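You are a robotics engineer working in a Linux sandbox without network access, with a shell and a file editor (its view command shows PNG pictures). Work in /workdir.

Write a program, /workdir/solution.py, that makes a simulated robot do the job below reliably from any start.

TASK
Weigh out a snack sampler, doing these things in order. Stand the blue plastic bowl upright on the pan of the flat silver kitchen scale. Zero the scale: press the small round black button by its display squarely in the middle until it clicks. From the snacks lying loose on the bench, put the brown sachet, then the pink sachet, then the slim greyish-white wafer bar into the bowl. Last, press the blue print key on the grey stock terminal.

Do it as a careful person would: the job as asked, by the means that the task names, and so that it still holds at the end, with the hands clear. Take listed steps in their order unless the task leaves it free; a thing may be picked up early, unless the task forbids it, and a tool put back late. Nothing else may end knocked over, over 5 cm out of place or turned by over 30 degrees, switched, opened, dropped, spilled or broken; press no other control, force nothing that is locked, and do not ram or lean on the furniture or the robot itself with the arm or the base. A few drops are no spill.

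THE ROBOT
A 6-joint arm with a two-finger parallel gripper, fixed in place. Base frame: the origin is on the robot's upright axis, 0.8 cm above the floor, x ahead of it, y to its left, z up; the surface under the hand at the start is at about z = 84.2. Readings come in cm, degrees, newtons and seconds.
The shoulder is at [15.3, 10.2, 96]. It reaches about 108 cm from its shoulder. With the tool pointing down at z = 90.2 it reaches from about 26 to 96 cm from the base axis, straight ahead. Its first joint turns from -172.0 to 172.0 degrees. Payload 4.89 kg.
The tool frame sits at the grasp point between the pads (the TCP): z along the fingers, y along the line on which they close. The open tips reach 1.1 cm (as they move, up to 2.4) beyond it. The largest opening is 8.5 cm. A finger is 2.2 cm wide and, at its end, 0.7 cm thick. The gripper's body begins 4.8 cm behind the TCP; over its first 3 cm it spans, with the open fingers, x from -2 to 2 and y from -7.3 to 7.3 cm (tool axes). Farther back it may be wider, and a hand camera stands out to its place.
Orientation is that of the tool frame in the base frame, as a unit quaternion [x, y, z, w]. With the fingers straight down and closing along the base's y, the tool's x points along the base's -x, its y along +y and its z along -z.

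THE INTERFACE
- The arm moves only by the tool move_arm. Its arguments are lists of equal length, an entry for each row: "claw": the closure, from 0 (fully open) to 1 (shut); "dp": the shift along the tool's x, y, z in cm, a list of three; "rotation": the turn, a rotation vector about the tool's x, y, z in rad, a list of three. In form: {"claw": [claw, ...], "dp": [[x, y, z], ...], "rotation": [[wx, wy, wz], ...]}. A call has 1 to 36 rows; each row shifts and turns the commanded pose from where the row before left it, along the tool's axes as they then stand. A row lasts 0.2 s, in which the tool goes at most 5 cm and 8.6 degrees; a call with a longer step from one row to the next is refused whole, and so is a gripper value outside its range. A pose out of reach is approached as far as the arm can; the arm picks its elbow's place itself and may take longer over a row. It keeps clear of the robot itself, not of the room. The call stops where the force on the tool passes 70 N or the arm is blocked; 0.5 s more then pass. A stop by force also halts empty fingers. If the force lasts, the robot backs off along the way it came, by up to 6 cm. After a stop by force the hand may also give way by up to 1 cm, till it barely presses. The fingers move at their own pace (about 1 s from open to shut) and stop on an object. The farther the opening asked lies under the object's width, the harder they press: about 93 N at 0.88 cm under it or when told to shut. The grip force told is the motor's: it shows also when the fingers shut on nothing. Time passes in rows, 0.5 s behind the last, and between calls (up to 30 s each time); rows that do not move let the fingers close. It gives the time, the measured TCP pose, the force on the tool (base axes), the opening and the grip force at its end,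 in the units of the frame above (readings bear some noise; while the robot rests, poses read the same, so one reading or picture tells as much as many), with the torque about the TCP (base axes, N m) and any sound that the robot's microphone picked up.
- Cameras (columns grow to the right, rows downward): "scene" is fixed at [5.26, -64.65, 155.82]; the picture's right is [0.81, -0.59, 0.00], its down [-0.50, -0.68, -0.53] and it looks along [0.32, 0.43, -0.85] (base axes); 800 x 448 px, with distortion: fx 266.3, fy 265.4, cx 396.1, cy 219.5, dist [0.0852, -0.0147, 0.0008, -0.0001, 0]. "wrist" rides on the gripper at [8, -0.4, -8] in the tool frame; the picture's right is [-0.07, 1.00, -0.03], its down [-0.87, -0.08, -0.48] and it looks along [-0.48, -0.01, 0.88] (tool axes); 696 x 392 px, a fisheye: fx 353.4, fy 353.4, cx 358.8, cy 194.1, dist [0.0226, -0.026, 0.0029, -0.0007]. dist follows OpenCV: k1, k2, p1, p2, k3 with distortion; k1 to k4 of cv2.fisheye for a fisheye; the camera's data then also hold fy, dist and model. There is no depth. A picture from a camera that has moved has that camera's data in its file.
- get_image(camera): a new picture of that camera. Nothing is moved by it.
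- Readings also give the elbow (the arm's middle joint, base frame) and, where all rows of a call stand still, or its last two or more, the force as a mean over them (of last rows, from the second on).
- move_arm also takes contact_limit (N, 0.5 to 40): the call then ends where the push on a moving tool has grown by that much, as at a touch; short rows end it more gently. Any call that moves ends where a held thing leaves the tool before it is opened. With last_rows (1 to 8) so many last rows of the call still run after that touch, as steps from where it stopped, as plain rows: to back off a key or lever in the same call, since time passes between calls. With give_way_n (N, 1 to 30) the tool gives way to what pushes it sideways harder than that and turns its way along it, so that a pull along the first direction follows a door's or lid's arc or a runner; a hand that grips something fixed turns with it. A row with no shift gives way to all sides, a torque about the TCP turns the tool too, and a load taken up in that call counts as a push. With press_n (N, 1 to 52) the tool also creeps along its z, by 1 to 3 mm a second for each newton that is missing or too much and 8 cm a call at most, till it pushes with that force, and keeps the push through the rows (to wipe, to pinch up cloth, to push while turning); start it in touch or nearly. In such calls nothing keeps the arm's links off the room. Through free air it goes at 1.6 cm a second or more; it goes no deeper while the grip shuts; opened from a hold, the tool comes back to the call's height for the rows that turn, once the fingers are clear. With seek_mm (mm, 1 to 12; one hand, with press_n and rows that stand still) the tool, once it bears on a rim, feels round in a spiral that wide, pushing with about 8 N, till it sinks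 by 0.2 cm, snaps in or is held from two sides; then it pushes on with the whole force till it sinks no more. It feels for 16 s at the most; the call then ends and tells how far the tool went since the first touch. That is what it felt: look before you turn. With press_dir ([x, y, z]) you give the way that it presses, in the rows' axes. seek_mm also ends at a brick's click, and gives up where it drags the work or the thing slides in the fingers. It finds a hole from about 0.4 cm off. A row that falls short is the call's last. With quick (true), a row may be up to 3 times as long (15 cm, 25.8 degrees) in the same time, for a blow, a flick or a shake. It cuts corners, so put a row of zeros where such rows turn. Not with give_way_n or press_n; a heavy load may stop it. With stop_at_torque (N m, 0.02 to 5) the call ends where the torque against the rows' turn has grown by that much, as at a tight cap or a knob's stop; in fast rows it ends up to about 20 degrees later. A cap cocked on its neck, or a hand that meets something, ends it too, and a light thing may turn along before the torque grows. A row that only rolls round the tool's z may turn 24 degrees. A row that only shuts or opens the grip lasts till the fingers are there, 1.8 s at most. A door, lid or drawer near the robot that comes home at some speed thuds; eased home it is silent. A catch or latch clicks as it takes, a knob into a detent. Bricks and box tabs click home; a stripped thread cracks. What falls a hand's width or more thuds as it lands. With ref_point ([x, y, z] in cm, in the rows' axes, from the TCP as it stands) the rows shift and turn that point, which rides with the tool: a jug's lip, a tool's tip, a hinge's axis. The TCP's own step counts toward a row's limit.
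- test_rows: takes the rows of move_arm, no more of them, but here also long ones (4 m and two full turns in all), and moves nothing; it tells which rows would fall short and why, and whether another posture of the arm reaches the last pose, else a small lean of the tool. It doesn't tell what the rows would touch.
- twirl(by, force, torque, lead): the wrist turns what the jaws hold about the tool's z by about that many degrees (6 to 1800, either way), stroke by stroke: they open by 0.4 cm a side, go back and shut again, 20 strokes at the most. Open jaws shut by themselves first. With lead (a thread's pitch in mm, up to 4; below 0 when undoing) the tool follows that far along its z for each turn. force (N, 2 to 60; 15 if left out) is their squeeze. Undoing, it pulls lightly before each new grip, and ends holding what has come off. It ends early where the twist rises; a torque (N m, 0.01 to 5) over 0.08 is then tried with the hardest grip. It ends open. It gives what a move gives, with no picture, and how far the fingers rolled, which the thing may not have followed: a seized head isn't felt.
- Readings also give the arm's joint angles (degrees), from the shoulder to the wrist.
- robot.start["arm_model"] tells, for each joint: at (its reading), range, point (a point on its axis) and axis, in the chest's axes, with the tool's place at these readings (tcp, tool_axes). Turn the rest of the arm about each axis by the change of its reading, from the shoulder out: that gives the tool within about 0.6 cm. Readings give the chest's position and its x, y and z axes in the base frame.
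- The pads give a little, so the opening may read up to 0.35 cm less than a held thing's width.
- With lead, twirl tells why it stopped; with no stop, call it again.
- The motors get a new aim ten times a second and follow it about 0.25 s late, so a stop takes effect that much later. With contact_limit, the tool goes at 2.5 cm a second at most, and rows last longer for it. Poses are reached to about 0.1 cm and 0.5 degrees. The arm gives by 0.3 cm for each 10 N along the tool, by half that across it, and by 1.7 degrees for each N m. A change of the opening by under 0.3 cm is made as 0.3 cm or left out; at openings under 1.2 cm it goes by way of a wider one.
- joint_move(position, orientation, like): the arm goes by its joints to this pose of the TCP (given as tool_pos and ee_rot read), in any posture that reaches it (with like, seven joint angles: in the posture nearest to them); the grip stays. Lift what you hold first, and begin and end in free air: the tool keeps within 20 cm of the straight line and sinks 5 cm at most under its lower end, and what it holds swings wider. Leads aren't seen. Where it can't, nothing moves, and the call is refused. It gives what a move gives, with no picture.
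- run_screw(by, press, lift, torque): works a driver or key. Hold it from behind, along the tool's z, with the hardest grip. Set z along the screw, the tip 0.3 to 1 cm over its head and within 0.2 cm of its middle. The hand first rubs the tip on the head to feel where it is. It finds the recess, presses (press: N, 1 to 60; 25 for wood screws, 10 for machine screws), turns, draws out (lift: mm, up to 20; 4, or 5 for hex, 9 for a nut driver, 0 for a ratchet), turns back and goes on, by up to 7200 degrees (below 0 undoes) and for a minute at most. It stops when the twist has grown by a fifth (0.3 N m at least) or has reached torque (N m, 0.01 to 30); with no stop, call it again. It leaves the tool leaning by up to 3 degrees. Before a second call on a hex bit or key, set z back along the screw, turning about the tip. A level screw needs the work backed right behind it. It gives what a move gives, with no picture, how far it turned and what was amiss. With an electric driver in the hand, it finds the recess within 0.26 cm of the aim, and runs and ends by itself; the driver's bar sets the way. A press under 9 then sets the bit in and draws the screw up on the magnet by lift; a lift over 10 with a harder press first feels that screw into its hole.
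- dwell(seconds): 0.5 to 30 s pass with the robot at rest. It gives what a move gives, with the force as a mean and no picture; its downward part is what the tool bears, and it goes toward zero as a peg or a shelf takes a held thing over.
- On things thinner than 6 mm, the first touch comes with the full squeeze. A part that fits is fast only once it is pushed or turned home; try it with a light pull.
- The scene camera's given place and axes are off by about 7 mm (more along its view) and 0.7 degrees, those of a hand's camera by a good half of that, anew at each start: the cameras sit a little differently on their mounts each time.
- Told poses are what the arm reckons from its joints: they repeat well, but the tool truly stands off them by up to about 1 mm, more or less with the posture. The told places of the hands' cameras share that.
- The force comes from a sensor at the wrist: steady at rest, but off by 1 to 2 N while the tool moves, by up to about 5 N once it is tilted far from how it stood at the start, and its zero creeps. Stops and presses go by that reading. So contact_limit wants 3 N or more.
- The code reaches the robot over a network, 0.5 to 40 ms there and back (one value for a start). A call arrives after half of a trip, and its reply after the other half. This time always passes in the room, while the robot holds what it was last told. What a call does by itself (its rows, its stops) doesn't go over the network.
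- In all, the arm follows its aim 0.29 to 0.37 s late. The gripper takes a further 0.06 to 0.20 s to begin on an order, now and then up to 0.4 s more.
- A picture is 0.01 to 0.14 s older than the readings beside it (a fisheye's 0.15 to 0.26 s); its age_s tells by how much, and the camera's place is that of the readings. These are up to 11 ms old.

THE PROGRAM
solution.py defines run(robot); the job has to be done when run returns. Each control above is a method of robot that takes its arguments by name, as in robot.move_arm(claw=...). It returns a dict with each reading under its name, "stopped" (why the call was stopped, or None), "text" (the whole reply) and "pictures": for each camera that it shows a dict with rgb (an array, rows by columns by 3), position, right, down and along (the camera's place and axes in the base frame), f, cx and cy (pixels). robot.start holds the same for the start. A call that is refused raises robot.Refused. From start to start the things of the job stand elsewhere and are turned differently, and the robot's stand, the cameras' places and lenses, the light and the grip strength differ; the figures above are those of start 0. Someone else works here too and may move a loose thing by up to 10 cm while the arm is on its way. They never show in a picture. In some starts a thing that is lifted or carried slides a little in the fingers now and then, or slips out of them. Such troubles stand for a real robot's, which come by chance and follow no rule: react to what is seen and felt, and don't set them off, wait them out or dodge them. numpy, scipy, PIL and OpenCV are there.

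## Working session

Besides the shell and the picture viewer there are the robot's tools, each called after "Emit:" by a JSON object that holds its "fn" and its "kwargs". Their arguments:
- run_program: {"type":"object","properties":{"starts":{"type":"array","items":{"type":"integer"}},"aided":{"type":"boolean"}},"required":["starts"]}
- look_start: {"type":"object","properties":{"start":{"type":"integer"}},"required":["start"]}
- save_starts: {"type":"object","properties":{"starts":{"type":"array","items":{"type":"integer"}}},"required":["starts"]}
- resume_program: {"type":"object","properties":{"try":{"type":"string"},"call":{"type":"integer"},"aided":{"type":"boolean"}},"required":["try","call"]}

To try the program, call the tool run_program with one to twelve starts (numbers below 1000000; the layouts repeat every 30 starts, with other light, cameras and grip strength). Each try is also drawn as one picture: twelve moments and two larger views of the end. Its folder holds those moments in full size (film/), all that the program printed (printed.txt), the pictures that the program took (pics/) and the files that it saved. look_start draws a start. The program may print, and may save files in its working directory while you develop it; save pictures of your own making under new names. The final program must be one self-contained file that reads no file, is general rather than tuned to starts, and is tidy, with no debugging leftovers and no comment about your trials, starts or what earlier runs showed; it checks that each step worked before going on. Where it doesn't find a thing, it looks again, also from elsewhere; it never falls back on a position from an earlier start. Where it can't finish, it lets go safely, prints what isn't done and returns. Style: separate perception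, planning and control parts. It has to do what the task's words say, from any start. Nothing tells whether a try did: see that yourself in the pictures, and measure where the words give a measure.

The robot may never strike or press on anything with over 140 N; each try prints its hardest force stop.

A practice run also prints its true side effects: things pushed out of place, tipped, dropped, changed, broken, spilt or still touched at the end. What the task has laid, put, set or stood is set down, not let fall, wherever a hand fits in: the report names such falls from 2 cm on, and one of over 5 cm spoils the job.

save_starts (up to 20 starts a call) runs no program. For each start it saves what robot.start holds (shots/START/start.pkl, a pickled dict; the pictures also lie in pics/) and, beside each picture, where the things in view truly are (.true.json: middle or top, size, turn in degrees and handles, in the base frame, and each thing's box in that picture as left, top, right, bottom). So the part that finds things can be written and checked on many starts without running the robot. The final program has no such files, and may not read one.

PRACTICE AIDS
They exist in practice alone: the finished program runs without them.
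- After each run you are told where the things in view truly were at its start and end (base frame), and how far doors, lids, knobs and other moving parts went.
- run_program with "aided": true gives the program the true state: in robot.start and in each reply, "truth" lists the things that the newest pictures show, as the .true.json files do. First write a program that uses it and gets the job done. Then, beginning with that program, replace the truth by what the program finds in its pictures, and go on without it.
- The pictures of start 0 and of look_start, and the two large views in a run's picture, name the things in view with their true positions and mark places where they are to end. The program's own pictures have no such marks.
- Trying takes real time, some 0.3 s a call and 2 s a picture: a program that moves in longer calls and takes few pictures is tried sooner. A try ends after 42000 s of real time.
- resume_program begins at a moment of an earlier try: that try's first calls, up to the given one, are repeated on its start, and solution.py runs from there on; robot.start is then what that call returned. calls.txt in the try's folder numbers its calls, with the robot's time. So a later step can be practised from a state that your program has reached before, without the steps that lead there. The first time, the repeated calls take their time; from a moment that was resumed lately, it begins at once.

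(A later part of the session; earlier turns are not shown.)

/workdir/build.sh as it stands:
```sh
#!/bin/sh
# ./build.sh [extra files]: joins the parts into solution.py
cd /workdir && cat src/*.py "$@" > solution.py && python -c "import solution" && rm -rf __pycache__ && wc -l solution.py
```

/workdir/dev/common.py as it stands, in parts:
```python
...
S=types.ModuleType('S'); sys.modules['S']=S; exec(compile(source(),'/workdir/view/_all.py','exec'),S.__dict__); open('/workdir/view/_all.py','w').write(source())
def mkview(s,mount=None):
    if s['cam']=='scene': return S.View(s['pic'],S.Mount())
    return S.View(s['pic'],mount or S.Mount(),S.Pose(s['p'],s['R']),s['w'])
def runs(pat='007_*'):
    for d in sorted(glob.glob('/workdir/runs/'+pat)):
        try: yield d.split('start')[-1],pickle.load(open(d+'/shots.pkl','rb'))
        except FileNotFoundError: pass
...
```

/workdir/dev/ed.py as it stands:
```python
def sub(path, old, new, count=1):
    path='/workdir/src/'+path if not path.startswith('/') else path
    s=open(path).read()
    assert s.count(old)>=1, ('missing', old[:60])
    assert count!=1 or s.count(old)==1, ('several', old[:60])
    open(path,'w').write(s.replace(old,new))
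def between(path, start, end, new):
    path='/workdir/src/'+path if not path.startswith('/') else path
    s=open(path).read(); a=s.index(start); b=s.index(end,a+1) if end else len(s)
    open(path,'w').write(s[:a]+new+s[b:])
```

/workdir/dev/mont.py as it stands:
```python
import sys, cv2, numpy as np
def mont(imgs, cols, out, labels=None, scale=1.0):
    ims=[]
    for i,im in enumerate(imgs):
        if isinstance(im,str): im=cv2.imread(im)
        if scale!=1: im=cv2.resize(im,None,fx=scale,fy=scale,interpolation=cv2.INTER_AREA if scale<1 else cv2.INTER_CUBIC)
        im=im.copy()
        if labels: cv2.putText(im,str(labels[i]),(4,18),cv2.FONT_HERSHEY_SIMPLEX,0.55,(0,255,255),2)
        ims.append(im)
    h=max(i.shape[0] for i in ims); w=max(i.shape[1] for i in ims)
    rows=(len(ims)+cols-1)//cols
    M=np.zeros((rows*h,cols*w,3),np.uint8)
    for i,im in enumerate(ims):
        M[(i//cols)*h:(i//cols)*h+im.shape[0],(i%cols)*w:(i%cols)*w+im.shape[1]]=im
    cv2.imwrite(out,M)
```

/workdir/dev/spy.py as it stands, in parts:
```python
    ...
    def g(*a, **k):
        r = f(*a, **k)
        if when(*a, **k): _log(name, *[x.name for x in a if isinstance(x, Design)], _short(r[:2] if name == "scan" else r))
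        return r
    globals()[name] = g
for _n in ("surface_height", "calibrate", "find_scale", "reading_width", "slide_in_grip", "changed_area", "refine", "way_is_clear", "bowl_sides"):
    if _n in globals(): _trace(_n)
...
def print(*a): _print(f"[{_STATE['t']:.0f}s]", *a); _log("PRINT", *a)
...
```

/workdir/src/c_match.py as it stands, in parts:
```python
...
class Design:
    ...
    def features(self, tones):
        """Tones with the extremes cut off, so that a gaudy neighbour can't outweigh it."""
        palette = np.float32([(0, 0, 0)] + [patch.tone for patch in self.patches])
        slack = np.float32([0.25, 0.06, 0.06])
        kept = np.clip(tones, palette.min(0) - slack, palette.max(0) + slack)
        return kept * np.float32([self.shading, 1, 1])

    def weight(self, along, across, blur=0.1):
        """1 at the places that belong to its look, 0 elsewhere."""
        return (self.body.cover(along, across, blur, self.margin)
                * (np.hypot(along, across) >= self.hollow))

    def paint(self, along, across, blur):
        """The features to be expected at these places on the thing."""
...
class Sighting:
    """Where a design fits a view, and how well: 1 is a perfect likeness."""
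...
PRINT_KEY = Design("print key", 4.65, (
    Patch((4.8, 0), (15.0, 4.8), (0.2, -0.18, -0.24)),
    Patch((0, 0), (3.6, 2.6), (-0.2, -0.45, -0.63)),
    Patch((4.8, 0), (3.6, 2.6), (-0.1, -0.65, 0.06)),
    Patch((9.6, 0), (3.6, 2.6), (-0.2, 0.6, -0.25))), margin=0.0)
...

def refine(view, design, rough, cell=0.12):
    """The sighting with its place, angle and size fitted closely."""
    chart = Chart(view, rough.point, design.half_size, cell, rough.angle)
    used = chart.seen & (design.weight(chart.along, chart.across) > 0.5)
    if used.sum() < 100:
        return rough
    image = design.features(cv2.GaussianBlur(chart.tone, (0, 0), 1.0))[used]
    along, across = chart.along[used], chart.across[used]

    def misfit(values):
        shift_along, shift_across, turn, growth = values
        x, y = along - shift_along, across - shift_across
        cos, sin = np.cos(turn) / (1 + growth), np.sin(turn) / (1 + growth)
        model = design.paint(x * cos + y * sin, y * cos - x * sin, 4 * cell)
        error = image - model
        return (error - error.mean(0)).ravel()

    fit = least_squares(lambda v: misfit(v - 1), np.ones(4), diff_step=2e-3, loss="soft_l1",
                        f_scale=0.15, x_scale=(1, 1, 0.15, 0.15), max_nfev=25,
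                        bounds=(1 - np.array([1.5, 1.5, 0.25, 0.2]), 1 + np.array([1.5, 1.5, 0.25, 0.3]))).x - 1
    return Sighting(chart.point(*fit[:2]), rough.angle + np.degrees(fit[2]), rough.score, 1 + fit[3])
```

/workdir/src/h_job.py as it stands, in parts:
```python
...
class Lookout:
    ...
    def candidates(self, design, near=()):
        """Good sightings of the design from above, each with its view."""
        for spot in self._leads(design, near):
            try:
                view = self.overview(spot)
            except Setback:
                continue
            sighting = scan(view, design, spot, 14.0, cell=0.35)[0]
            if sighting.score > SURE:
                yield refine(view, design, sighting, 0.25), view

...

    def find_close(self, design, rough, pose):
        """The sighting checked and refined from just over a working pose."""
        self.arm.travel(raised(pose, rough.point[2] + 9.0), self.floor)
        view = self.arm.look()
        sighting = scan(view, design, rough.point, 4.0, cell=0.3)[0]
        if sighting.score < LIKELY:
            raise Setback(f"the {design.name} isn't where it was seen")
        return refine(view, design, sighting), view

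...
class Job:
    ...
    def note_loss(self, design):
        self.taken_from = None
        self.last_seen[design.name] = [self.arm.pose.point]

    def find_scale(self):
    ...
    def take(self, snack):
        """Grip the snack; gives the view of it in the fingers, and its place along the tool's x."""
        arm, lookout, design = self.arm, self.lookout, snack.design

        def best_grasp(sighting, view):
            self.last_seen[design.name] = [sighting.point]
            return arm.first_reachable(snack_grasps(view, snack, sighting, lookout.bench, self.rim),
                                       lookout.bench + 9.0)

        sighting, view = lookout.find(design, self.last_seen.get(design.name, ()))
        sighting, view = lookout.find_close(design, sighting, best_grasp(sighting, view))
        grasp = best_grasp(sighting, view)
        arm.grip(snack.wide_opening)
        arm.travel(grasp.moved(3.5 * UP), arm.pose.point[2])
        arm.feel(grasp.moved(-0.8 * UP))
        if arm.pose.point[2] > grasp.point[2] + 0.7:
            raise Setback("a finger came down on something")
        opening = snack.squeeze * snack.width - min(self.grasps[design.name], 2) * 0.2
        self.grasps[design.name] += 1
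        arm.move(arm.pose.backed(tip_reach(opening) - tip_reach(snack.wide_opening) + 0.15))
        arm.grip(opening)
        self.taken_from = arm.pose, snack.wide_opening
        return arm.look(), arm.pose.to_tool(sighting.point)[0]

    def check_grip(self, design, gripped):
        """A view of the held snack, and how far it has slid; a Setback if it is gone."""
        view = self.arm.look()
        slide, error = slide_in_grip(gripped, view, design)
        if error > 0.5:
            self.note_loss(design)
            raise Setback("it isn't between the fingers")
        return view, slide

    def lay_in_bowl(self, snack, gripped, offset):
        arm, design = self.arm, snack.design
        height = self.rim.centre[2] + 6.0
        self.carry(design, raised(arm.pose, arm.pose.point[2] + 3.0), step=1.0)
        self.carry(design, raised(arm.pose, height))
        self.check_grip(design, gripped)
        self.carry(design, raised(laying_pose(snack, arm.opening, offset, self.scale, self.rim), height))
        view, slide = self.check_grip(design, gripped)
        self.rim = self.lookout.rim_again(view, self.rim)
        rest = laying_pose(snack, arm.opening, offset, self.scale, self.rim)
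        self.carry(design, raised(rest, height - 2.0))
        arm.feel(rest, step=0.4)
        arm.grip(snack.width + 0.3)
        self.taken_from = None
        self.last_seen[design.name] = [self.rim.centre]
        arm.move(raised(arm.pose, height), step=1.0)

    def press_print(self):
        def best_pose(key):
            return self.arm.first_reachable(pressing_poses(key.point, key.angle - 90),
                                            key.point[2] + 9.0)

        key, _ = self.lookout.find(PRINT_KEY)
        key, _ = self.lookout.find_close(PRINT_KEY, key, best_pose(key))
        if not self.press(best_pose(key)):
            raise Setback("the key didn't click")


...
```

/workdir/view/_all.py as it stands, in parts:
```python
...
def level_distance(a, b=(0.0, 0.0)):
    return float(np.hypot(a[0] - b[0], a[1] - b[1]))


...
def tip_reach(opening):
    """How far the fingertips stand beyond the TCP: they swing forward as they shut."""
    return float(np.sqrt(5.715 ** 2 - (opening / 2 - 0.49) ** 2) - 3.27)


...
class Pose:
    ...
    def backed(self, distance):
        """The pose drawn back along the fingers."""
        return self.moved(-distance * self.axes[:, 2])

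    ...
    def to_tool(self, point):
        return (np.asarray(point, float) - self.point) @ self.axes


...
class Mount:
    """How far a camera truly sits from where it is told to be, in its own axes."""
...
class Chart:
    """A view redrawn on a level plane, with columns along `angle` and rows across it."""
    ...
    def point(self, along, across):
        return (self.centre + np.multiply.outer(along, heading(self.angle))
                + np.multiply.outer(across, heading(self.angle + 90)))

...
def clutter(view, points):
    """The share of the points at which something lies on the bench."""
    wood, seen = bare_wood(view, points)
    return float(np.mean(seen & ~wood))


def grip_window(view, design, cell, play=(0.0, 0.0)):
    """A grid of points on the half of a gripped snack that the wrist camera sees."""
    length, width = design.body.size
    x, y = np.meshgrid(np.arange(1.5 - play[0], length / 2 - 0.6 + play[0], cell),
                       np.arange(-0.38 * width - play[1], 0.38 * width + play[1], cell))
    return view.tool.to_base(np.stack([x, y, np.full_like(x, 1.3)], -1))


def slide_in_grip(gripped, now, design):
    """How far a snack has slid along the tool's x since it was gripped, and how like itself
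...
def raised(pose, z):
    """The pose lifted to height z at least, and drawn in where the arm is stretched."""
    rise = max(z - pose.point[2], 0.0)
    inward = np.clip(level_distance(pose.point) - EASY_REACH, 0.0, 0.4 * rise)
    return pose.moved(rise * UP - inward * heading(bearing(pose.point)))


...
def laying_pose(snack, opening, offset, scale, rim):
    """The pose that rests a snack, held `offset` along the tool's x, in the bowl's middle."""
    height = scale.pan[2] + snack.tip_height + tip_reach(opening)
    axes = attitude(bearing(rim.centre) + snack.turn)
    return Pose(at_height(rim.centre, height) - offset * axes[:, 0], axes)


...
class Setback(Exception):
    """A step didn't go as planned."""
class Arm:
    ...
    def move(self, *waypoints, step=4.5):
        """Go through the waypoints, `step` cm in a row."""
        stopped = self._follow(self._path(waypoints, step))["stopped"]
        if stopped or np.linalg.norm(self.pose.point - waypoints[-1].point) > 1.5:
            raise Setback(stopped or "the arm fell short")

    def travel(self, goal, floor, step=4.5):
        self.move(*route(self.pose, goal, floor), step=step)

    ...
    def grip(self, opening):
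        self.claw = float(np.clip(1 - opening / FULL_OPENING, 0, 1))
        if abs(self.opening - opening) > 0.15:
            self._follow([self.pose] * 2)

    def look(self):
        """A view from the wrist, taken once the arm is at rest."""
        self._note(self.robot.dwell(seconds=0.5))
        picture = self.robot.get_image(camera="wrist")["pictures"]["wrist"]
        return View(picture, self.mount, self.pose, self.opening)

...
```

View /workdir/view/a.png

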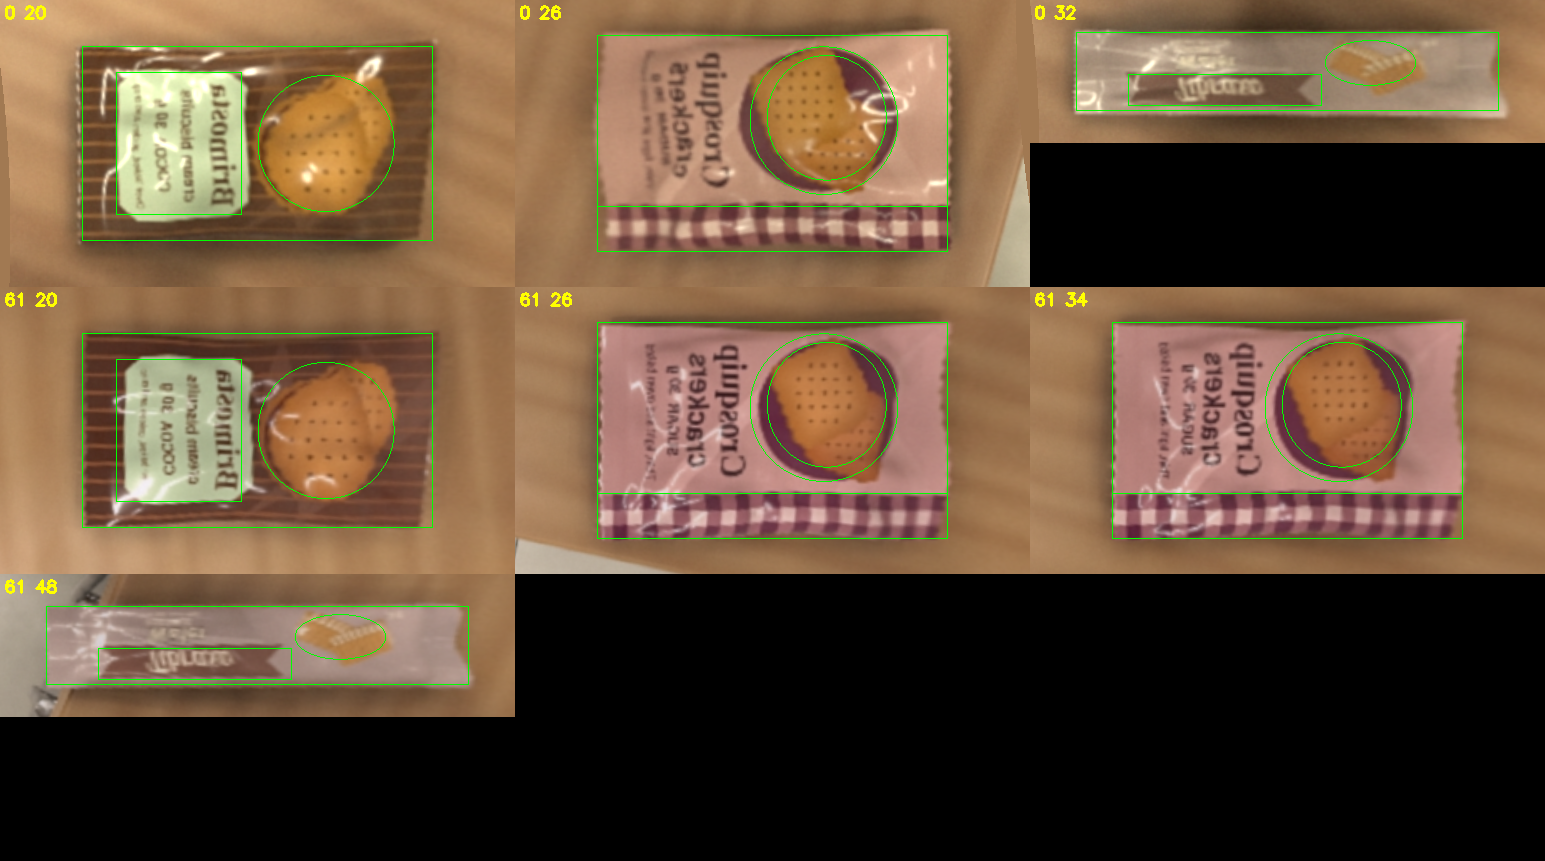

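```bash
cd /workdir/dev && python - <<'EOF'
from ed import *
between('c_match.py','def refine(',None,'''def refine(view, design, rough, cell=0.12, stretch=0.04):
    """The sighting with its place, its angle and, within `stretch`, its size fitted closely."""
    chart = Chart(view, rough.point, design.half_size, cell, rough.angle)
    used = (cv2.erode(chart.seen.astype(np.uint8), np.ones((5, 5))) > 0) \\
        & (design.weight(chart.along, chart.across) > 0.5)
    if used.sum() < 100:
        return rough
    image = design.features(cv2.GaussianBlur(chart.tone, (0, 0), 1.0))[used]
    along, across = chart.along[used], chart.across[used]
    limits = np.array([1.5, 1.5, 0.25, stretch])

    def misfit(values):
        shift_along, shift_across, turn, growth = values - 1
        x, y = along - shift_along, across - shift_across
        cos, sin = np.cos(turn) / (1 + growth), np.sin(turn) / (1 + growth)
        error = image - design.paint(x * cos + y * sin, y * cos - x * sin, 4 * cell)
        return (error - error.mean(0)).ravel()

    fit = least_squares(misfit, np.ones(4), bounds=(1 - limits, 1 + limits), diff_step=2e-3,
                        loss="soft_l1", f_scale=0.15, x_scale=(1, 1, 0.15, 0.15), max_nfev=25).x - 1
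    return Sighting(chart.point(*fit[:2]), rough.angle + np.degrees(fit[2]), rough.score, 1 + fit[3])


''')
sub('h_job.py',"refine(view, design, sighting, 0.25), view","refine(view, design, sighting, cell=0.25, stretch=0.2), view")
sub('h_job.py','''    def find_close(self, design, rough, pose):
        """The sighting checked and refined from just over a working pose."""
        self.arm.travel(raised(pose, rough.point[2] + 9.0), self.floor)
''','''    def find_close(self, design, rough, pose):
        """The sighting checked and refined from a pose just over it."""
        self.arm.travel(pose, self.floor)
''')
sub('h_job.py','''        sighting, view = lookout.find_close(design, sighting, best_grasp(sighting, view))
''','''        above = raised(best_grasp(sighting, view), lookout.bench + 6.0)
        sighting, view = lookout.find_close(design, sighting, above)
''')
sub('h_job.py',"lookout.bench + 9.0)","lookout.bench + 6.0)")
sub('h_job.py',"find_close(PRINT_KEY, key, best_pose(key))","find_close(PRINT_KEY, key, raised(best_pose(key), key.point[2] + 9.0))")
sub('h_job.py','''        self.taken_from = arm.pose, snack.wide_opening
        return arm.look(), arm.pose.to_tool(sighting.point)[0]
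''','''        gripped = arm.look()
        if clutter(gripped, grip_window(gripped, design, 0.2)) < 0.4:
            arm.move(arm.pose.backed(0.1))
            arm.grip(snack.wide_opening)
            raise Setback("it didn't lie between the fingers")
        self.taken_from = arm.pose, snack.wide_opening
        return gripped, arm.pose.to_tool(sighting.point)[0]
'''.replace("            arm.move(arm.pose.backed(0.1))\n",""))
sub('h_job.py','''        slide, error = slide_in_grip(gripped, view, design)
        if error > 0.5:
            self.note_loss(design)
            raise Setback("it isn't between the fingers")
        return view, slide
''','''        slide, likeness = slide_in_grip(gripped, view, design)
        if likeness < 0.2:
            self.note_loss(design)
            raise Setback("it is no longer between the fingers")
        return view, slide if likeness > 0.5 and abs(slide) > 0.5 else 0.0
''')
sub('h_job.py',"rest = laying_pose(snack, arm.opening, offset, self.scale, self.rim)","rest = laying_pose(snack, arm.opening, offset + slide, self.scale, self.rim)")
sub('h_job.py','''        self.last_seen[design.name] = [self.arm.pose.point]
''','''        self.last_seen[design.name].insert(0, self.arm.pose.point)
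''')
sub('h_job.py','''        self.last_seen[design.name] = [self.rim.centre]
        arm.move(raised(arm.pose, height), step=1.0)
''','''        arm.move(raised(arm.pose, height), step=1.0)
''')
sub('/workdir/dev/spy.py','"bowl_sides"):','"bowl_sides"):')
EOF
cd .. && ./build.sh dev/spy.py; (for i in $(seq 1 60); do sleep 20; echo "$(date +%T) $(free -m | awk '/Mem/{print $3}') $(pgrep -c python)"; done > /tmp/mem.log 2>&1 &)
```

```text
1314 solution.py
```

Emit:
{"fn": "run_program", "kwargs": {"starts": [92,95,98,101,102,119], "aided": true}}

```text
start 92: the program ran to its end; ended at 277 s after 216 calls; force stops 0; side effects: none; picture: runs/011_start92/film.png
truly, at the start (base frame, cm): plastic bowl middle [52.7, -15.7, 88.6], turned 40.0 degrees; kitchen scale pan top [35.6, -38.0, 87.3], turned -138.0 degrees; kitchen scale tare button middle [24.6, -34.0, 87.4], slid to -0.0 (shut 0.0, open 0.2); cocoa biscuit sachet middle [9.5, -51.6, 86.4], turned -7.0 degrees; sugar cracker sachet middle [82.6, 17.0, 86.4], turned -39.0 degrees; coconut wafer bar middle [80.1, -6.0, 86.4], turned 125.0 degrees; print key middle [71.8, -48.8, 89.8], slid to -0.0 (shut 0.0, open 0.3); checked cloth middle [61.9, -38.5, 87.6], its own corners [[67.3, -47.6, 85.8], [55.7, -46.6, 85.9], [53.8, -28.5, 85.8], [73.1, -40.6, 89.9]], 36% lying open; kitchen scale middle [34.4, -36.7, 86.4], turned -138.0 degrees; save key middle [75.4, -45.6, 89.8], slid to -0.0 (shut 0.0, open 0.3); clear key middle [78.9, -42.4, 89.8], slid to -0.0 (shut 0.0, open 0.3)
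truly, at the end (base frame, cm): plastic bowl middle [36.1, -37.8, 90.4], turned 44.0 degrees; kitchen scale pan top [35.6, -38.0, 87.3], turned -138.0 degrees; kitchen scale tare button middle [24.6, -34.0, 87.4], slid to -0.0 (shut 0.0, open 0.2); cocoa biscuit sachet middle [36.0, -37.9, 89.4]; sugar cracker sachet middle [35.9, -37.7, 90.7]; coconut wafer bar middle [35.8, -38.0, 92.0]; print key middle [71.8, -48.8, 89.8], slid to -0.0 (shut 0.0, open 0.3); plus key middle [76.2, -50.2, 89.8], slid to -0.0 (shut 0.0, open 0.3); save key middle [75.4, -45.6, 89.8], slid to -0.0 (shut 0.0, open 0.3); minus key middle [79.9, -46.9, 89.8], slid to -0.0 (shut 0.0, open 0.3); terminal mode slider middle [79.1, -54.5, 90.3], slid to 0.0 (shut 0.0, open 1.6); clear key middle [78.9, -42.4, 89.8], slid to -0.0 (shut 0.0, open 0.3); stock terminal middle [78.5, -53.6, 91.3], turned -138.0 degrees; terminal power switch middle [84.2, -49.9, 90.3], slid to 1.6 (shut 0.0, open 1.6); checked cloth middle [61.9, -38.5, 87.6], its own corners [[67.3, -47.6, 85.8], [55.7, -46.6, 85.9], [53.8, -28.5, 85.8], [73.1, -40.6, 89.9]], 36% lying open; foot charging pin middle [60.4, -59.8, 87.5], slid to -0.0 (shut 0.0, open 0.3)
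truly, parts that move: kitchen scale tare button slides from 0 (shut) to 2 (open) mm: -0 at the start, -0 to 1.9 on the way, -0 at the end; print key slides from 0 (shut) to 3 (open) mm: -0 at the start, -0 to 3 on the way, -0 at the end; save key slides from 0 (shut) to 3 (open) mm: -0 at the start, -0 to -0 on the way, -0 at the end; clear key slides from 0 (shut) to 3 (open) mm: -0 at the start, -0 to -0 on the way, -0 at the end; scanner trigger slides from 0 (shut) to 4 (open) mm: -0 at the start, -0 to -0 on the way, -0 at the end; plus key slides from 0 (shut) to 3 (open) mm: -0 at the start, -0 to -0 on the way, -0 at the end; minus key slides from 0 (shut) to 3 (open) mm: -0 at the start, -0 to -0 on the way, -0 at the end; foot charging pin slides from 0 (shut) to 3 (open) mm: -0 at the start, -0 to -0 on the way, -0 at the end
[48s] Setback while trying to stand the bowl on the scale: the fingers shut beside the bowl's wall
[70s] Setback while trying to stand the bowl on the scale: the fingers shut beside the bowl's wall
[276s] All steps are done.

start 95: the program ran to its end; ended at 237 s after 183 calls; force stops 0; side effects: none; picture: runs/011_start95/film.png
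truly, at the start (base frame, cm): plastic bowl middle [42.9, -21.4, 87.6], turned -24.0 degrees; kitchen scale pan top [36.3, -42.1, 86.3], turned -132.0 degrees; kitchen scale tare button middle [24.9, -39.3, 86.4], slid to -0.0 (shut 0.0, open 0.2); cocoa biscuit sachet middle [16.0, -49.8, 85.3], turned 69.0 degrees; sugar cracker sachet middle [92.0, 5.4, 85.3], turned 31.0 degrees; coconut wafer bar middle [53.9, -4.0, 85.4], turned 31.0 degrees; print key middle [73.6, -48.5, 88.8], slid to -0.0 (shut 0.0, open 0.3); kitchen scale middle [35.0, -40.9, 85.4], turned -132.0 degrees; scanner trigger middle [44.1, -65.6, 87.8], slid to -0.0 (shut 0.0, open 0.4); barcode scanner middle [42.5, -64.3, 87.8], turned -153.0 degrees; chocolate wafer box middle [23.9, -79.8, 86.1], turned -133.0 degrees
truly, at the end (base frame, cm): plastic bowl middle [36.3, -42.2, 89.4], turned -24.0 degrees; kitchen scale tare button middle [24.9, -39.3, 86.4], slid to -0.0 (shut 0.0, open 0.2); cocoa biscuit sachet middle [36.2, -42.1, 88.4]; sugar cracker sachet middle [36.1, -42.1, 89.7]; coconut wafer bar middle [36.5, -41.6, 91.0]; print key middle [73.6, -48.5, 88.8], slid to -0.0 (shut 0.0, open 0.3); plus key middle [78.1, -49.4, 88.8], slid to -0.0 (shut 0.0, open 0.3); save key middle [76.8, -44.9, 88.8], slid to -0.0 (shut 0.0, open 0.3); minus key middle [81.5, -45.7, 88.8], slid to -0.0 (shut 0.0, open 0.3); terminal mode slider middle [81.4, -53.4, 89.2], slid to 0.0 (shut 0.0, open 1.6); clear key middle [80.0, -41.3, 88.8], slid to -0.0 (shut 0.0, open 0.3); stock terminal middle [80.8, -52.5, 90.2], turned -132.0 degrees; terminal power switch middle [86.1, -48.2, 89.2], slid to 1.6 (shut 0.0, open 1.6); checked cloth middle [62.6, -39.2, 86.5], its own corners [[69.0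, -47.7, 84.8], [57.4, -48.0, 84.9], [53.5, -30.2, 84.8], [74.0, -40.2, 88.9]], 36% lying open; printer lid middle [95.7, -44.0, 94.1], turned to -0.0 degrees (shut 0.0, open 105.0); vanilla wafer box middle [79.4, -17.1, 86.1], turned -141.0 degrees
truly, parts that move: kitchen scale tare button slides from 0 (shut) to 2 (open) mm: -0 at the start, -0 to 1.7 on the way, -0 at the end; print key slides from 0 (shut) to 3 (open) mm: -0 at the start, -0 to 3 on the way, -0 at the end; scanner trigger slides from 0 (shut) to 4 (open) mm: -0 at the start, -0 to -0 on the way, -0 at the end; save key slides from 0 (shut) to 3 (open) mm: -0 at the start, -0 to -0 on the way, -0 at the end; clear key slides from 0 (shut) to 3 (open) mm: -0 at the start, -0 to -0 on the way, -0 at the end; plus key slides from 0 (shut) to 3 (open) mm: -0 at the start, -0 to -0 on the way, -0 at the end; minus key slides from 0 (shut) to 3 (open) mm: -0 at the start, -0 to -0 on the way, -0 at the end; top bench drawer slides from 0 (shut) to 495 (open) mm: 0 at the start, 0 to 0 on the way, 0 at the end
[237s] All steps are done.

start 98: the program ran to its end; ended at 322 s after 255 calls; force stops 0; side effects: none; picture: runs/011_start98/film.png
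truly, at the start (base frame, cm): plastic bowl middle [47.1, -19.7, 87.1], turned 83.0 degrees; kitchen scale pan top [33.3, -42.8, 85.8], turned -139.0 degrees; kitchen scale tare button middle [22.3, -38.5, 86.0], slid to -0.0 (shut 0.0, open 0.2); cocoa biscuit sachet middle [0.8, -52.9, 84.9], turned 163.0 degrees; sugar cracker sachet middle [77.0, 13.3, 84.9], turned 151.0 degrees; coconut wafer bar middle [59.4, -13.5, 84.9], turned -124.0 degrees; print key middle [69.8, -54.1, 88.4], slid to -0.0 (shut 0.0, open 0.3); vanilla wafer box middle [73.7, -23.9, 85.6], turned 177.0 degrees; checked cloth middle [60.1, -43.6, 86.1], its own corners [[65.4, -52.8, 84.3], [53.8, -51.6, 84.4], [52.2, -33.5, 84.3], [71.3, -46.0, 88.5]], 36% lying open
truly, at the end (base frame, cm): plastic bowl middle [33.3, -41.3, 88.9], turned 81.0 degrees; kitchen scale tare button middle [22.3, -38.5, 86.0], slid to -0.0 (shut 0.0, open 0.2); cocoa biscuit sachet middle [33.2, -41.7, 88.0]; sugar cracker sachet middle [31.3, -41.7, 89.4]; coconut wafer bar middle [33.6, -41.5, 90.5]; print key middle [69.8, -54.1, 88.4], slid to -0.0 (shut 0.0, open 0.3); save key middle [73.5, -51.0, 88.4], slid to -0.0 (shut 0.0, open 0.3); plus key middle [74.2, -55.6, 88.4], slid to -0.0 (shut 0.0, open 0.3); minus key middle [78.0, -52.3, 88.4], slid to -0.0 (shut 0.0, open 0.3); terminal mode slider middle [77.0, -59.9, 88.8], slid to 0.0 (shut 0.0, open 1.6); clear key middle [77.1, -47.8, 88.4], slid to -0.0 (shut 0.0, open 0.3); stock terminal middle [76.4, -59.0, 89.8], turned -139.0 degrees; terminal power switch middle [82.2, -55.4, 88.8], slid to 1.6 (shut 0.0, open 1.6); checked cloth middle [60.1, -43.6, 86.1], its own corners [[65.4, -52.8, 84.3], [53.8, -51.6, 84.4], [52.2, -33.5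, 84.3], [71.3, -46.0, 88.5]], 36% lying open; printer lid middle [92.3, -52.4, 93.7], turned to -0.0 degrees (shut 0.0, open 105.0); stock terminal plug middle [87.0, -73.4, 101.0], turned -139.0 degrees
truly, parts that move: kitchen scale tare button slides from 0 (shut) to 2 (open) mm: -0 at the start, -0 to 1.5 on the way, -0 at the end; print key slides from 0 (shut) to 3 (open) mm: -0 at the start, -0 to 3 on the way, -0 at the end; scanner trigger slides from 0 (shut) to 4 (open) mm: -0 at the start, -0 to -0 on the way, -0 at the end; save key slides from 0 (shut) to 3 (open) mm: -0 at the start, -0 to -0 on the way, -0 at the end; clear key slides from 0 (shut) to 3 (open) mm: -0 at the start, -0 to -0 on the way, -0 at the end; plus key slides from 0 (shut) to 3 (open) mm: -0 at the start, -0 to -0 on the way, -0 at the end; minus key slides from 0 (shut) to 3 (open) mm: -0 at the start, -0 to -0 on the way, -0 at the end; top bench drawer slides from 0 (shut) to 495 (open) mm: 0 at the start, 0 to 0 on the way, 0 at the end
[169s] Setback while trying to put the pink sachet into the bowl: it doesn't show in the bowl
[214s] Setback while trying to put the pink sachet into the bowl: it doesn't show in the bowl
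[322s] All steps are done.

start 101: the program ran to its end; ended at 316 s after 260 calls; force stops 0; side effects: s sugar was dropped, not set down; sugar cracker sachet was let fall 9 cm into its place; picture: runs/011_start101/film.png
truly, at the start (base frame, cm): plastic bowl middle [47.0, -16.9, 88.1], turned -149.0 degrees; kitchen scale pan top [30.7, -43.7, 86.9], turned -139.0 degrees; kitchen scale tare button middle [19.7, -39.5, 87.0], slid to -0.0 (shut 0.0, open 0.2); cocoa biscuit sachet middle [9.1, -44.1, 85.9], turned -12.0 degrees; sugar cracker sachet middle [71.4, -12.9, 85.9], turned 130.0 degrees; coconut wafer bar middle [55.6, -6.8, 86.0], turned -124.0 degrees; print key middle [67.4, -54.9, 89.4], slid to -0.0 (shut 0.0, open 0.3); kitchen scale middle [29.5, -42.3, 86.0], turned -139.0 degrees; checked cloth middle [57.7, -44.3, 87.1], its own corners [[62.9, -53.5, 85.3], [51.4, -52.3, 85.4], [49.9, -34.1, 85.3], [68.9, -46.7, 89.5]], 36% lying open; scanner trigger middle [39.4, -67.4, 88.4], slid to -0.0 (shut 0.0, open 0.4); barcode scanner middle [38.4, -65.6, 88.4], turned -174.0 degrees; save key middle [71.1, -51.8, 89.4], slid to -0.0 (shut 0.0, open 0.3)
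truly, at the end (base frame, cm): plastic bowl middle [30.6, -43.5, 89.9], turned -147.0 degrees; kitchen scale pan top [30.7, -43.7, 86.9], turned -139.0 degrees; kitchen scale tare button middle [19.7, -39.5, 87.0], slid to -0.0 (shut 0.0, open 0.2); cocoa biscuit sachet middle [30.7, -43.6, 89.0]; sugar cracker sachet middle [36.8, -33.7, 86.8]; coconut wafer bar middle [55.6, -6.8, 86.0], turned -124.0 degrees; print key middle [67.4, -54.9, 89.4], slid to -0.0 (shut 0.0, open 0.3); kitchen scale middle [29.5, -42.3, 86.0], turned -139.0 degrees; checked cloth middle [57.7, -44.3, 87.1], its own corners [[62.9, -53.5, 85.3], [51.4, -52.3, 85.4], [49.9, -34.1, 85.3], [68.9, -46.7, 89.5]], 36% lying open; scanner trigger middle [39.4, -67.4, 88.4], slid to -0.0 (shut 0.0, open 0.4); save key middle [71.1, -51.8, 89.4], slid to -0.0 (shut 0.0, open 0.3); barcode scanner middle [38.4, -65.6, 88.4], turned -174.0 degrees; vanilla wafer box middle [76.0, -29.1, 86.7], turned -136.0 degrees; foot charging pin middle [55.8, -65.6, 87.0], slid to -0.0 (shut 0.0, open 0.3); clear key middle [74.7, -48.6, 89.4], slid to -0.0 (shut 0.0, open 0.3); plus key middle [71.8, -56.4, 89.4], slid to -0.0 (shut 0.0, open 0.3)
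truly, parts that move: kitchen scale tare button slides from 0 (shut) to 2 (open) mm: -0 at the start, -0 to 1.4 on the way, -0 at the end; print key slides from 0 (shut) to 3 (open) mm: -0 at the start, -0 to -0 on the way, -0 at the end; scanner trigger slides from 0 (shut) to 4 (open) mm: -0 at the start, -0 to -0 on the way, -0 at the end; save key slides from 0 (shut) to 3 (open) mm: -0 at the start, -0 to -0 on the way, -0 at the end; clear key slides from 0 (shut) to 3 (open) mm: -0 at the start, -0 to -0 on the way, -0 at the end; plus key slides from 0 (shut) to 3 (open) mm: -0 at the start, -0 to -0 on the way, -0 at the end; foot charging pin slides from 0 (shut) to 3 (open) mm: -0 at the start, -0 to -0 on the way, -0 at the end; top bench drawer slides from 0 (shut) to 495 (open) mm: 0 at the start, 0 to 0 on the way, 0 at the end
[167s] Setback while trying to put the pink sachet into the bowl: it doesn't show in the bowl
[212s] Setback while trying to put the pink sachet into the bowl: it doesn't show in the bowl
[256s] Setback while trying to put the pink sachet into the bowl: it is no longer between the fingers
[285s] Setback while trying to put the pink sachet into the bowl: it is no longer between the fingers
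[313s] Setback while trying to put the pink sachet into the bowl: it is no longer between the fingers
[316s] Not done: put the pink sachet into the bowl; put the wafer bar into the bowl; press the print key

start 102: the program ran to its end; ended at 250 s after 194 calls; force stops 0; side effects: none; picture: runs/011_start102/film.png
truly, at the start (base frame, cm): plastic bowl middle [51.7, -22.1, 87.9], turned 34.0 degrees; kitchen scale pan top [38.2, -40.2, 86.7], turned -137.0 degrees; kitchen scale tare button middle [27.1, -36.4, 86.8], slid to -0.0 (shut 0.0, open 0.2); cocoa biscuit sachet middle [11.9, -46.9, 85.7], turned 23.0 degrees; sugar cracker sachet middle [95.7, 3.6, 85.7], turned 25.0 degrees; coconut wafer bar middle [63.5, -7.8, 85.8], turned 172.0 degrees; print key middle [75.8, -51.0, 89.2], slid to -0.0 (shut 0.0, open 0.3); kitchen scale middle [37.0, -38.9, 85.8], turned -137.0 degrees; scanner trigger middle [48.8, -65.2, 88.2], slid to -0.0 (shut 0.0, open 0.4); checked cloth middle [65.8, -40.6, 86.9], its own corners [[71.3, -49.8, 85.2], [59.7, -48.8, 85.2], [57.7, -30.7, 85.2], [77.1, -42.8, 89.3]], 36% lying open; barcode scanner middle [47.9, -63.4, 88.2], turned -176.0 degrees; chocolate wafer box middle [26.4, -71.3, 86.5], turned -175.0 degrees
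truly, at the end (base frame, cm): plastic bowl middle [38.1, -40.0, 89.7], turned 35.0 degrees; kitchen scale pan top [38.2, -40.2, 86.7], turned -137.0 degrees; kitchen scale tare button middle [27.1, -36.4, 86.8], slid to -0.0 (shut 0.0, open 0.2); cocoa biscuit sachet middle [38.2, -40.0, 88.8]; sugar cracker sachet middle [43.1, -40.7, 92.3]; coconut wafer bar middle [38.4, -39.9, 90.5]; print key middle [75.8, -51.0, 89.2], slid to -0.0 (shut 0.0, open 0.3); save key middle [79.3, -47.8, 89.2], slid to -0.0 (shut 0.0, open 0.3); plus key middle [80.2, -52.4, 89.2], slid to -0.0 (shut 0.0, open 0.3); minus key middle [83.9, -49.0, 89.2], slid to -0.0 (shut 0.0, open 0.3); clear key middle [82.9, -44.5, 89.2], slid to -0.0 (shut 0.0, open 0.3); terminal mode slider middle [83.1, -56.6, 89.6], slid to 0.0 (shut 0.0, open 1.6); checked cloth middle [65.8, -40.6, 86.9], its own corners [[71.3, -49.8, 85.2], [59.7, -48.8, 85.2], [57.7, -30.7, 85.2], [77.1, -42.8, 89.3]], 36% lying open; stock terminal middle [82.5, -55.7, 90.6], turned -138.0 degrees; terminal power switch middle [88.2, -52.0, 89.6], slid to 1.6 (shut 0.0, open 1.6); printer lid middle [98.2, -48.8, 94.5], turned to -0.0 degrees (shut 0.0, open 105.0)
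truly, parts that move: kitchen scale tare button slides from 0 (shut) to 2 (open) mm: -0 at the start, -0 to 1.7 on the way, -0 at the end; print key slides from 0 (shut) to 3 (open) mm: -0 at the start, -0 to 3 on the way, -0 at the end; scanner trigger slides from 0 (shut) to 4 (open) mm: -0 at the start, -0 to -0 on the way, -0 at the end; save key slides from 0 (shut) to 3 (open) mm: -0 at the start, -0 to -0 on the way, -0 at the end; clear key slides from 0 (shut) to 3 (open) mm: -0 at the start, -0 to -0 on the way, -0 at the end; plus key slides from 0 (shut) to 3 (open) mm: -0 at the start, -0 to -0 on the way, -0 at the end; minus key slides from 0 (shut) to 3 (open) mm: -0 at the start, -0 to -0 on the way, -0 at the end; top bench drawer slides from 0 (shut) to 495 (open) mm: 0 at the start, 0 to 0 on the way, 0 at the end
[99s] Setback while trying to put the brown sachet into the bowl: the brown sachet isn't where it was seen
[250s] All steps are done.

start 119: the program ran to its end; ended at 368 s after 323 calls; force stops 0; side effects: s sugar was dropped, not set down; sugar cracker sachet was let fall 10 cm into its place; picture: runs/011_start119/film.png
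truly, at the start (base frame, cm): plastic bowl middle [40.9, 22.3, 88.6], turned -94.0 degrees; kitchen scale pan top [52.9, -5.5, 87.3], turned -97.0 degrees; kitchen scale tare button middle [41.9, -9.8, 87.4], slid to -0.0 (shut 0.0, open 0.2); cocoa biscuit sachet middle [35.9, -38.2, 86.3], turned 16.0 degrees; sugar cracker sachet middle [45.3, 71.8, 86.3], turned 51.0 degrees; coconut wafer bar middle [57.3, 50.3, 86.4], turned -49.0 degrees; print key middle [86.8, 12.1, 89.8], slid to -0.0 (shut 0.0, open 0.3); kitchen scale middle [51.1, -5.3, 86.4], turned -97.0 degrees; chocolate wafer box middle [63.3, -36.0, 87.1], turned -127.0 degrees; barcode scanner middle [73.5, -18.5, 88.8], turned -158.0 degrees; scanner trigger middle [74.9, -20.0, 88.8], slid to -0.0 (shut 0.0, open 0.4)
truly, at the end (base frame, cm): plastic bowl middle [51.5, -7.7, 90.4], turned -92.0 degrees; kitchen scale pan top [52.9, -5.5, 87.3], turned -97.0 degrees; kitchen scale tare button middle [41.9, -9.8, 87.4], slid to -0.0 (shut 0.0, open 0.2); cocoa biscuit sachet middle [51.5, -7.7, 89.4]; sugar cracker sachet middle [57.9, 6.4, 86.2]; coconut wafer bar middle [57.4, 50.3, 86.4], turned -49.0 degrees; print key middle [86.8, 12.1, 89.8], slid to -0.0 (shut 0.0, open 0.3); kitchen scale middle [51.1, -5.3, 86.4], turned -97.0 degrees; checked cloth middle [72.5, 12.8, 87.4], its own corners [[82.7, 9.8, 85.8], [73.5, 2.7, 85.9], [59.8, 14.6, 85.8], [82.2, 18.9, 89.7]], 35% lying open; save key middle [87.2, 16.9, 89.8], slid to -0.0 (shut 0.0, open 0.3); scanner trigger middle [74.9, -20.0, 88.8], slid to -0.0 (shut 0.0, open 0.4); barcode scanner middle [73.5, -18.5, 88.8], turned -158.0 degrees; vanilla wafer box middle [73.0, 34.2, 87.1], turned -67.0 degrees; clear key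 middle [87.6, 21.7, 89.8], slid to -0.0 (shut 0.0, open 0.3); plus key middle [91.0, 14.0, 89.8], slid to -0.0 (shut 0.0, open 0.3); minus key middle [91.4, 19.0, 89.8], slid to -0.0 (shut 0.0, open 0.3)
truly, parts that move: kitchen scale tare button slides from 0 (shut) to 2 (open) mm: -0 at the start, -0 to 2 on the way, -0 at the end; print key slides from 0 (shut) to 3 (open) mm: -0 at the start, -0 to -0 on the way, -0 at the end; scanner trigger slides from 0 (shut) to 4 (open) mm: -0 at the start, -0 to -0 on the way, -0 at the end; save key slides from 0 (shut) to 3 (open) mm: -0 at the start, -0 to -0 on the way, -0 at the end; foot charging pin slides from 0 (shut) to 3 (open) mm: -0 at the start, -0 to -0 on the way, -0 at the end; top bench drawer slides from 0 (shut) to 495 (open) mm: 0 at the start, 0 to 0 on the way, 0 at the end; second bench drawer slides from 0 (shut) to 495 (open) mm: 0 at the start, 0 to 0 on the way, 0 at the end; plus key slides from 0 (shut) to 3 (open) mm: -0 at the start, -0 to -0 on the way, -0 at the end
[150s] Setback while trying to put the pink sachet into the bowl: the pink sachet isn't where it was seen
[198s] Setback while trying to put the pink sachet into the bowl: it doesn't show in the bowl
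[254s] Setback while trying to put the pink sachet into the bowl: it doesn't show in the bowl
[343s] Setback while trying to put the pink sachet into the bowl: the pink sachet wasn't found
[366s] Setback while trying to put the pink sachet into the bowl: a finger came down on something
[368s] Not done: put the pink sachet into the bowl; put the wafer bar into the bowl; press the print key
```

```bash
cd /workdir/dev; tail -50 /tmp/mem.log | awk 'NR%8==0'; cat > t_held.py <<'EOF'
from common import *
import time
N=dict(brown=(S.BROWN_SACHET,'cocoa biscuit sachet'),pink=(S.PINK_SACHET,'sugar cracker sachet'),bar=(S.WAFER_BAR,'coconut wafer bar'))
for i,sh in runs(sys.argv[1]):
    V=lambda k: mkview(sh[k],S.Mount(*sh[k]['mount']))
    for k,s in enumerate(sh):
        if not s['tag'].startswith(('look<take')): continue
        T=s['truth']; n=min((n for n in N if N[n][1] in T),key=lambda n:S.level_distance(T[N[n][1]]['centre'],s['p'])); d=N[n][0]; g=V(k)
        o=[]; z0=T['kitchen scale pan']['top'][2]-1.8
        for j in (k+1,k+2):
            if j>=len(sh) or 'check_grip' not in sh[j]['tag']: continue
            v=V(j); rel=v.tool.to_tool(sh[j]['truth'][N[n][1]]['centre']); sl,li=S.slide_in_grip(g,v,d)
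            o.append(f"{np.round(rel,1)} {li:.2f} {sl:+.1f}")
        print(i,k,f'{n:5s}','w %.1f tip %.2f'%(s['w'],s['p'][2]-z0-S.tip_reach(s['w'])),'cl %.2f'%S.clutter(g,S.grip_window(g,d,0.2)),np.round(g.tool.to_tool(T[N[n][1]]['centre']),1),' | '.join(o))
EOF
python t_held.py '011*'; grep -B8 -A1 PRINT ../runs/011_start92/log.txt | cut -c1-170 | head -24
```

```text
22:46:50 1182 13
22:49:30 1433 13
22:52:10 1272 11
22:54:50 349 2
101 21 brown w 5.2 tip 0.16 cl 0.76 [-0.2  0.   1.5] [-0.1 -0.   1.9] 0.79 +0.2 | [-0.2  0.   2.1] 0.66 +0.2
101 27 pink  w 5.8 tip 0.18 cl 0.93 [0.  0.1 1.4] [0.  0.1 1.8] 0.95 +0.1 | [-32.6  34.6  13.1] 0.38 +2.4
101 34 pink  w 5.6 tip 0.18 cl 0.92 [-0.1  0.1  1.4] [-0.1  0.2  1.6] 0.98 +0.1 | [-6.1 11.3 12.3] 0.37 +2.4
101 44 pink  w 5.4 tip 0.20 cl 0.73 [-1.4 -0.2  0.9] [-1.5 -0.5 12.4] 0.25 -2.4 | [-8.  11.7 12.5] 0.07 -1.0
101 51 pink  w 5.4 tip 0.16 cl 0.93 [-0.4 -0.1  1. ] [ 2.1  0.9 12.8] 0.12 +2.4
101 56 pink  w 5.4 tip 0.22 cl 0.93 [ 0.2 -0.   1.3] [-4.1 -0.6 12. ] 0.17 +2.2
102 23 brown w 5.2 tip 0.24 cl 0.90 [-0.1  0.1  1.6] [-0.1  0.1  2.2] 0.76 +0.2 | [-0.2  0.1  2.3] 0.64 +0.2
102 29 pink  w 5.8 tip 0.24 cl 0.95 [0.2 0.  1.4] [ 0.2 -0.   1.6] 0.99 +0.1 | [-5.7  0.   6.2] 0.59 -2.2
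102 35 bar   w 1.6 tip 0.20 cl 0.87 [ 0.1 -0.   1.9] [ 0.1 -0.   2.4] 0.87 +0.1 | [0.1 0.3 2.4] 0.82 +0.1
119 21 brown w 5.0 tip 0.17 cl 0.79 [0.  0.1 1.4] [ 0.  -0.   1.8] 0.96 +0.1 | [-0.   0.   1.8] 0.64 +0.2
119 33 pink  w 5.8 tip 0.23 cl 0.93 [0.3 0.  1.5] [0.2 0.1 2.2] 0.85 +0.4 | [-28.7  41.6  12.7] 0.39 +2.4
119 43 pink  w 5.6 tip 0.16 cl 0.87 [ 0.5 -0.1  1.1] [-0.1 -0.1  2.6] 0.70 +0.1 | [-11.8   6.1  13.1] 0.33 +2.4
92 25 brown w 5.1 tip 0.20 cl 0.85 [-0.   0.1  1.5] [0.  0.  1.9] 0.74 +0.2 | [0.  0.  2.1] 0.57 +0.2
92 31 pink  w 5.8 tip 0.24 cl 0.95 [ 0.1 -0.1  1.4] [ 0.1 -0.1  2.3] 0.39 +0.5 | [0.1 0.  2.3] 0.40 +0.6
92 37 bar   w 1.7 tip 0.19 cl 0.75 [-0.2 -0.   1.9] [-0.1  0.   2.4] 0.95 +0.1 | [-0.1 -0.   2.5] 0.77 +0.0
95 21 brown w 4.9 tip 0.23 cl 0.80 [-0.1  0.   1.5] [-0.   0.   1.8] 0.98 +0.0 | [-0.   0.1  1.7] 0.96 +0.0
95 27 pink  w 5.8 tip 0.26 cl 0.93 [0.3 0.  1.6] [0.2 0.  2.4] 0.88 +0.2 | [0.2 0.  2.3] 0.90 +0.4
95 33 bar   w 1.6 tip 0.15 cl 0.76 [-0.1 -0.   1.9] [-0.1 -0.   2.4] 0.97 +0.0 | [-0.1  0.   2.5] 0.80 -0.6
98 21 brown w 5.2 tip 0.27 cl 0.82 [-0.9 -0.1  1.6] [-0.7 -0.   2.3] 0.90 +0.1 | [-0.8  0.   2.4] 0.83 +0.0
98 27 pink  w 5.7 tip 0.29 cl 0.93 [0.3 0.2 1.5] [-1.1  0.2  3.3] 0.76 +0.6 | [-38.8  65.9  12.8] 0.40 +0.2
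98 34 pink  w 5.6 tip 0.30 cl 0.94 [0.1 0.2 1.5] [ 4.8  0.2 13. ] 0.39 +0.1 | [-37.2  61.5  13.2] 0.44 +0.2
98 41 pink  w 5.4 tip 0.31 cl 0.91 [0.2 0.2 1.6] [0.2 0.2 2.4] 0.87 +0.4 | [-2.7  5.8  5.7] 0.37 +0.5
98 47 bar   w 1.6 tip 0.25 cl 0.84 [0.1 0.  2. ] [ 0.1 -0.   2.4] 0.94 +0.1 | [0.  0.1 2.6] 0.64 +0.0
  35.0 #10  find_scale Scale[ 24.58 -33.98  87.45] a-48 pan[ 35.63 -38.02  87.28]
  38.6 #11  scan blue bowl (S[ 52.57 -15.59  91.58] a0 s0.95 z1.00)
  38.6 #11  refine blue bowl S[ 52.7  -15.67  91.58] a0 s0.95 z1.01
  41.1 #12  fit_ring (R[ 52.74 -15.69  91.45] r7.46 t0.4, 1.000)
  41.1 #12  bowl_sides (-90, 90)
  42.9 #12  grip<move_bowl<stand_bowl [ 50.57 -22.99 108.  ] F [1.3, 0.2, 0.9] w 3.64 0.1   
  46.9 #12  feel<move_bowl<stand_bowl [ 49.1  -21.75  91.34] F [1.0, -0.1, 0.5] w 3.64 0.0   
  48.2 #12  grip<move_bowl<stand_bowl [ 49.1  -21.75  91.33] F [0.7, -0.1, 0.8] w 0.52 5.3   
  48.2 #12  PRINT Setback while trying to stand the bowl on the scale: the fingers shut beside the bowl's wall
  52.7 #12  feel<clear_hand [ 49.01 -21.9   91.3 ] F [0.8, 0.3, 0.8] w 0.52 5.4   
--
  57.2 #12  grip<clear_hand [ 48.98 -21.88 101.5 ] F [1.1, 0.2, 0.0] w 8.48 0.1   
  59.9 #13  scan blue bowl (S[ 52.39 -15.69  91.58] a0 s0.96 z1.00)
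  59.9 #13  refine blue bowl S[ 52.38 -15.66  91.58] a0 s0.96 z1.01
  62.5 #14  fit_ring (R[ 52.4  -15.68  91.51] r7.44 t0.3, 1.000)
  62.5 #14  bowl_sides (-90, 90)
  64.2 #14  grip<move_bowl<stand_bowl [ 50.17 -23.02 107.93] F [1.2, 0.2, 1.0] w 3.64 0.2   
  68.4 #14  feel<move_bowl<stand_bowl [ 48.72 -21.74  91.28] F [0.8, 0.0, 0.8] w 3.64 0.0   
  70.1 #14  grip<move_bowl<stand_bowl [ 48.71 -21.74  91.28] F [0.8, 0.0, 0.6] w 0.41 3.3   
  70.1 #14  PRINT Setback while trying to stand the bowl on the scale: the fingers shut beside the bowl's wall
  74.6 #14  feel<clear_hand [ 48.65 -21.81  91.29] F [0.8, 0.0, 0.9] w 0.41 3.4   
--
 262.8 #41  scan print key (S[ 71.6  -48.55  90.13] a40 s0.74 z1.00, S[ 75.8  -51.35  90.13] a70 s0.14 z1.00)
 262.8 #41  refine print key S[ 71.59 -48.7   90.13] a41 s0.74 z1.00
```

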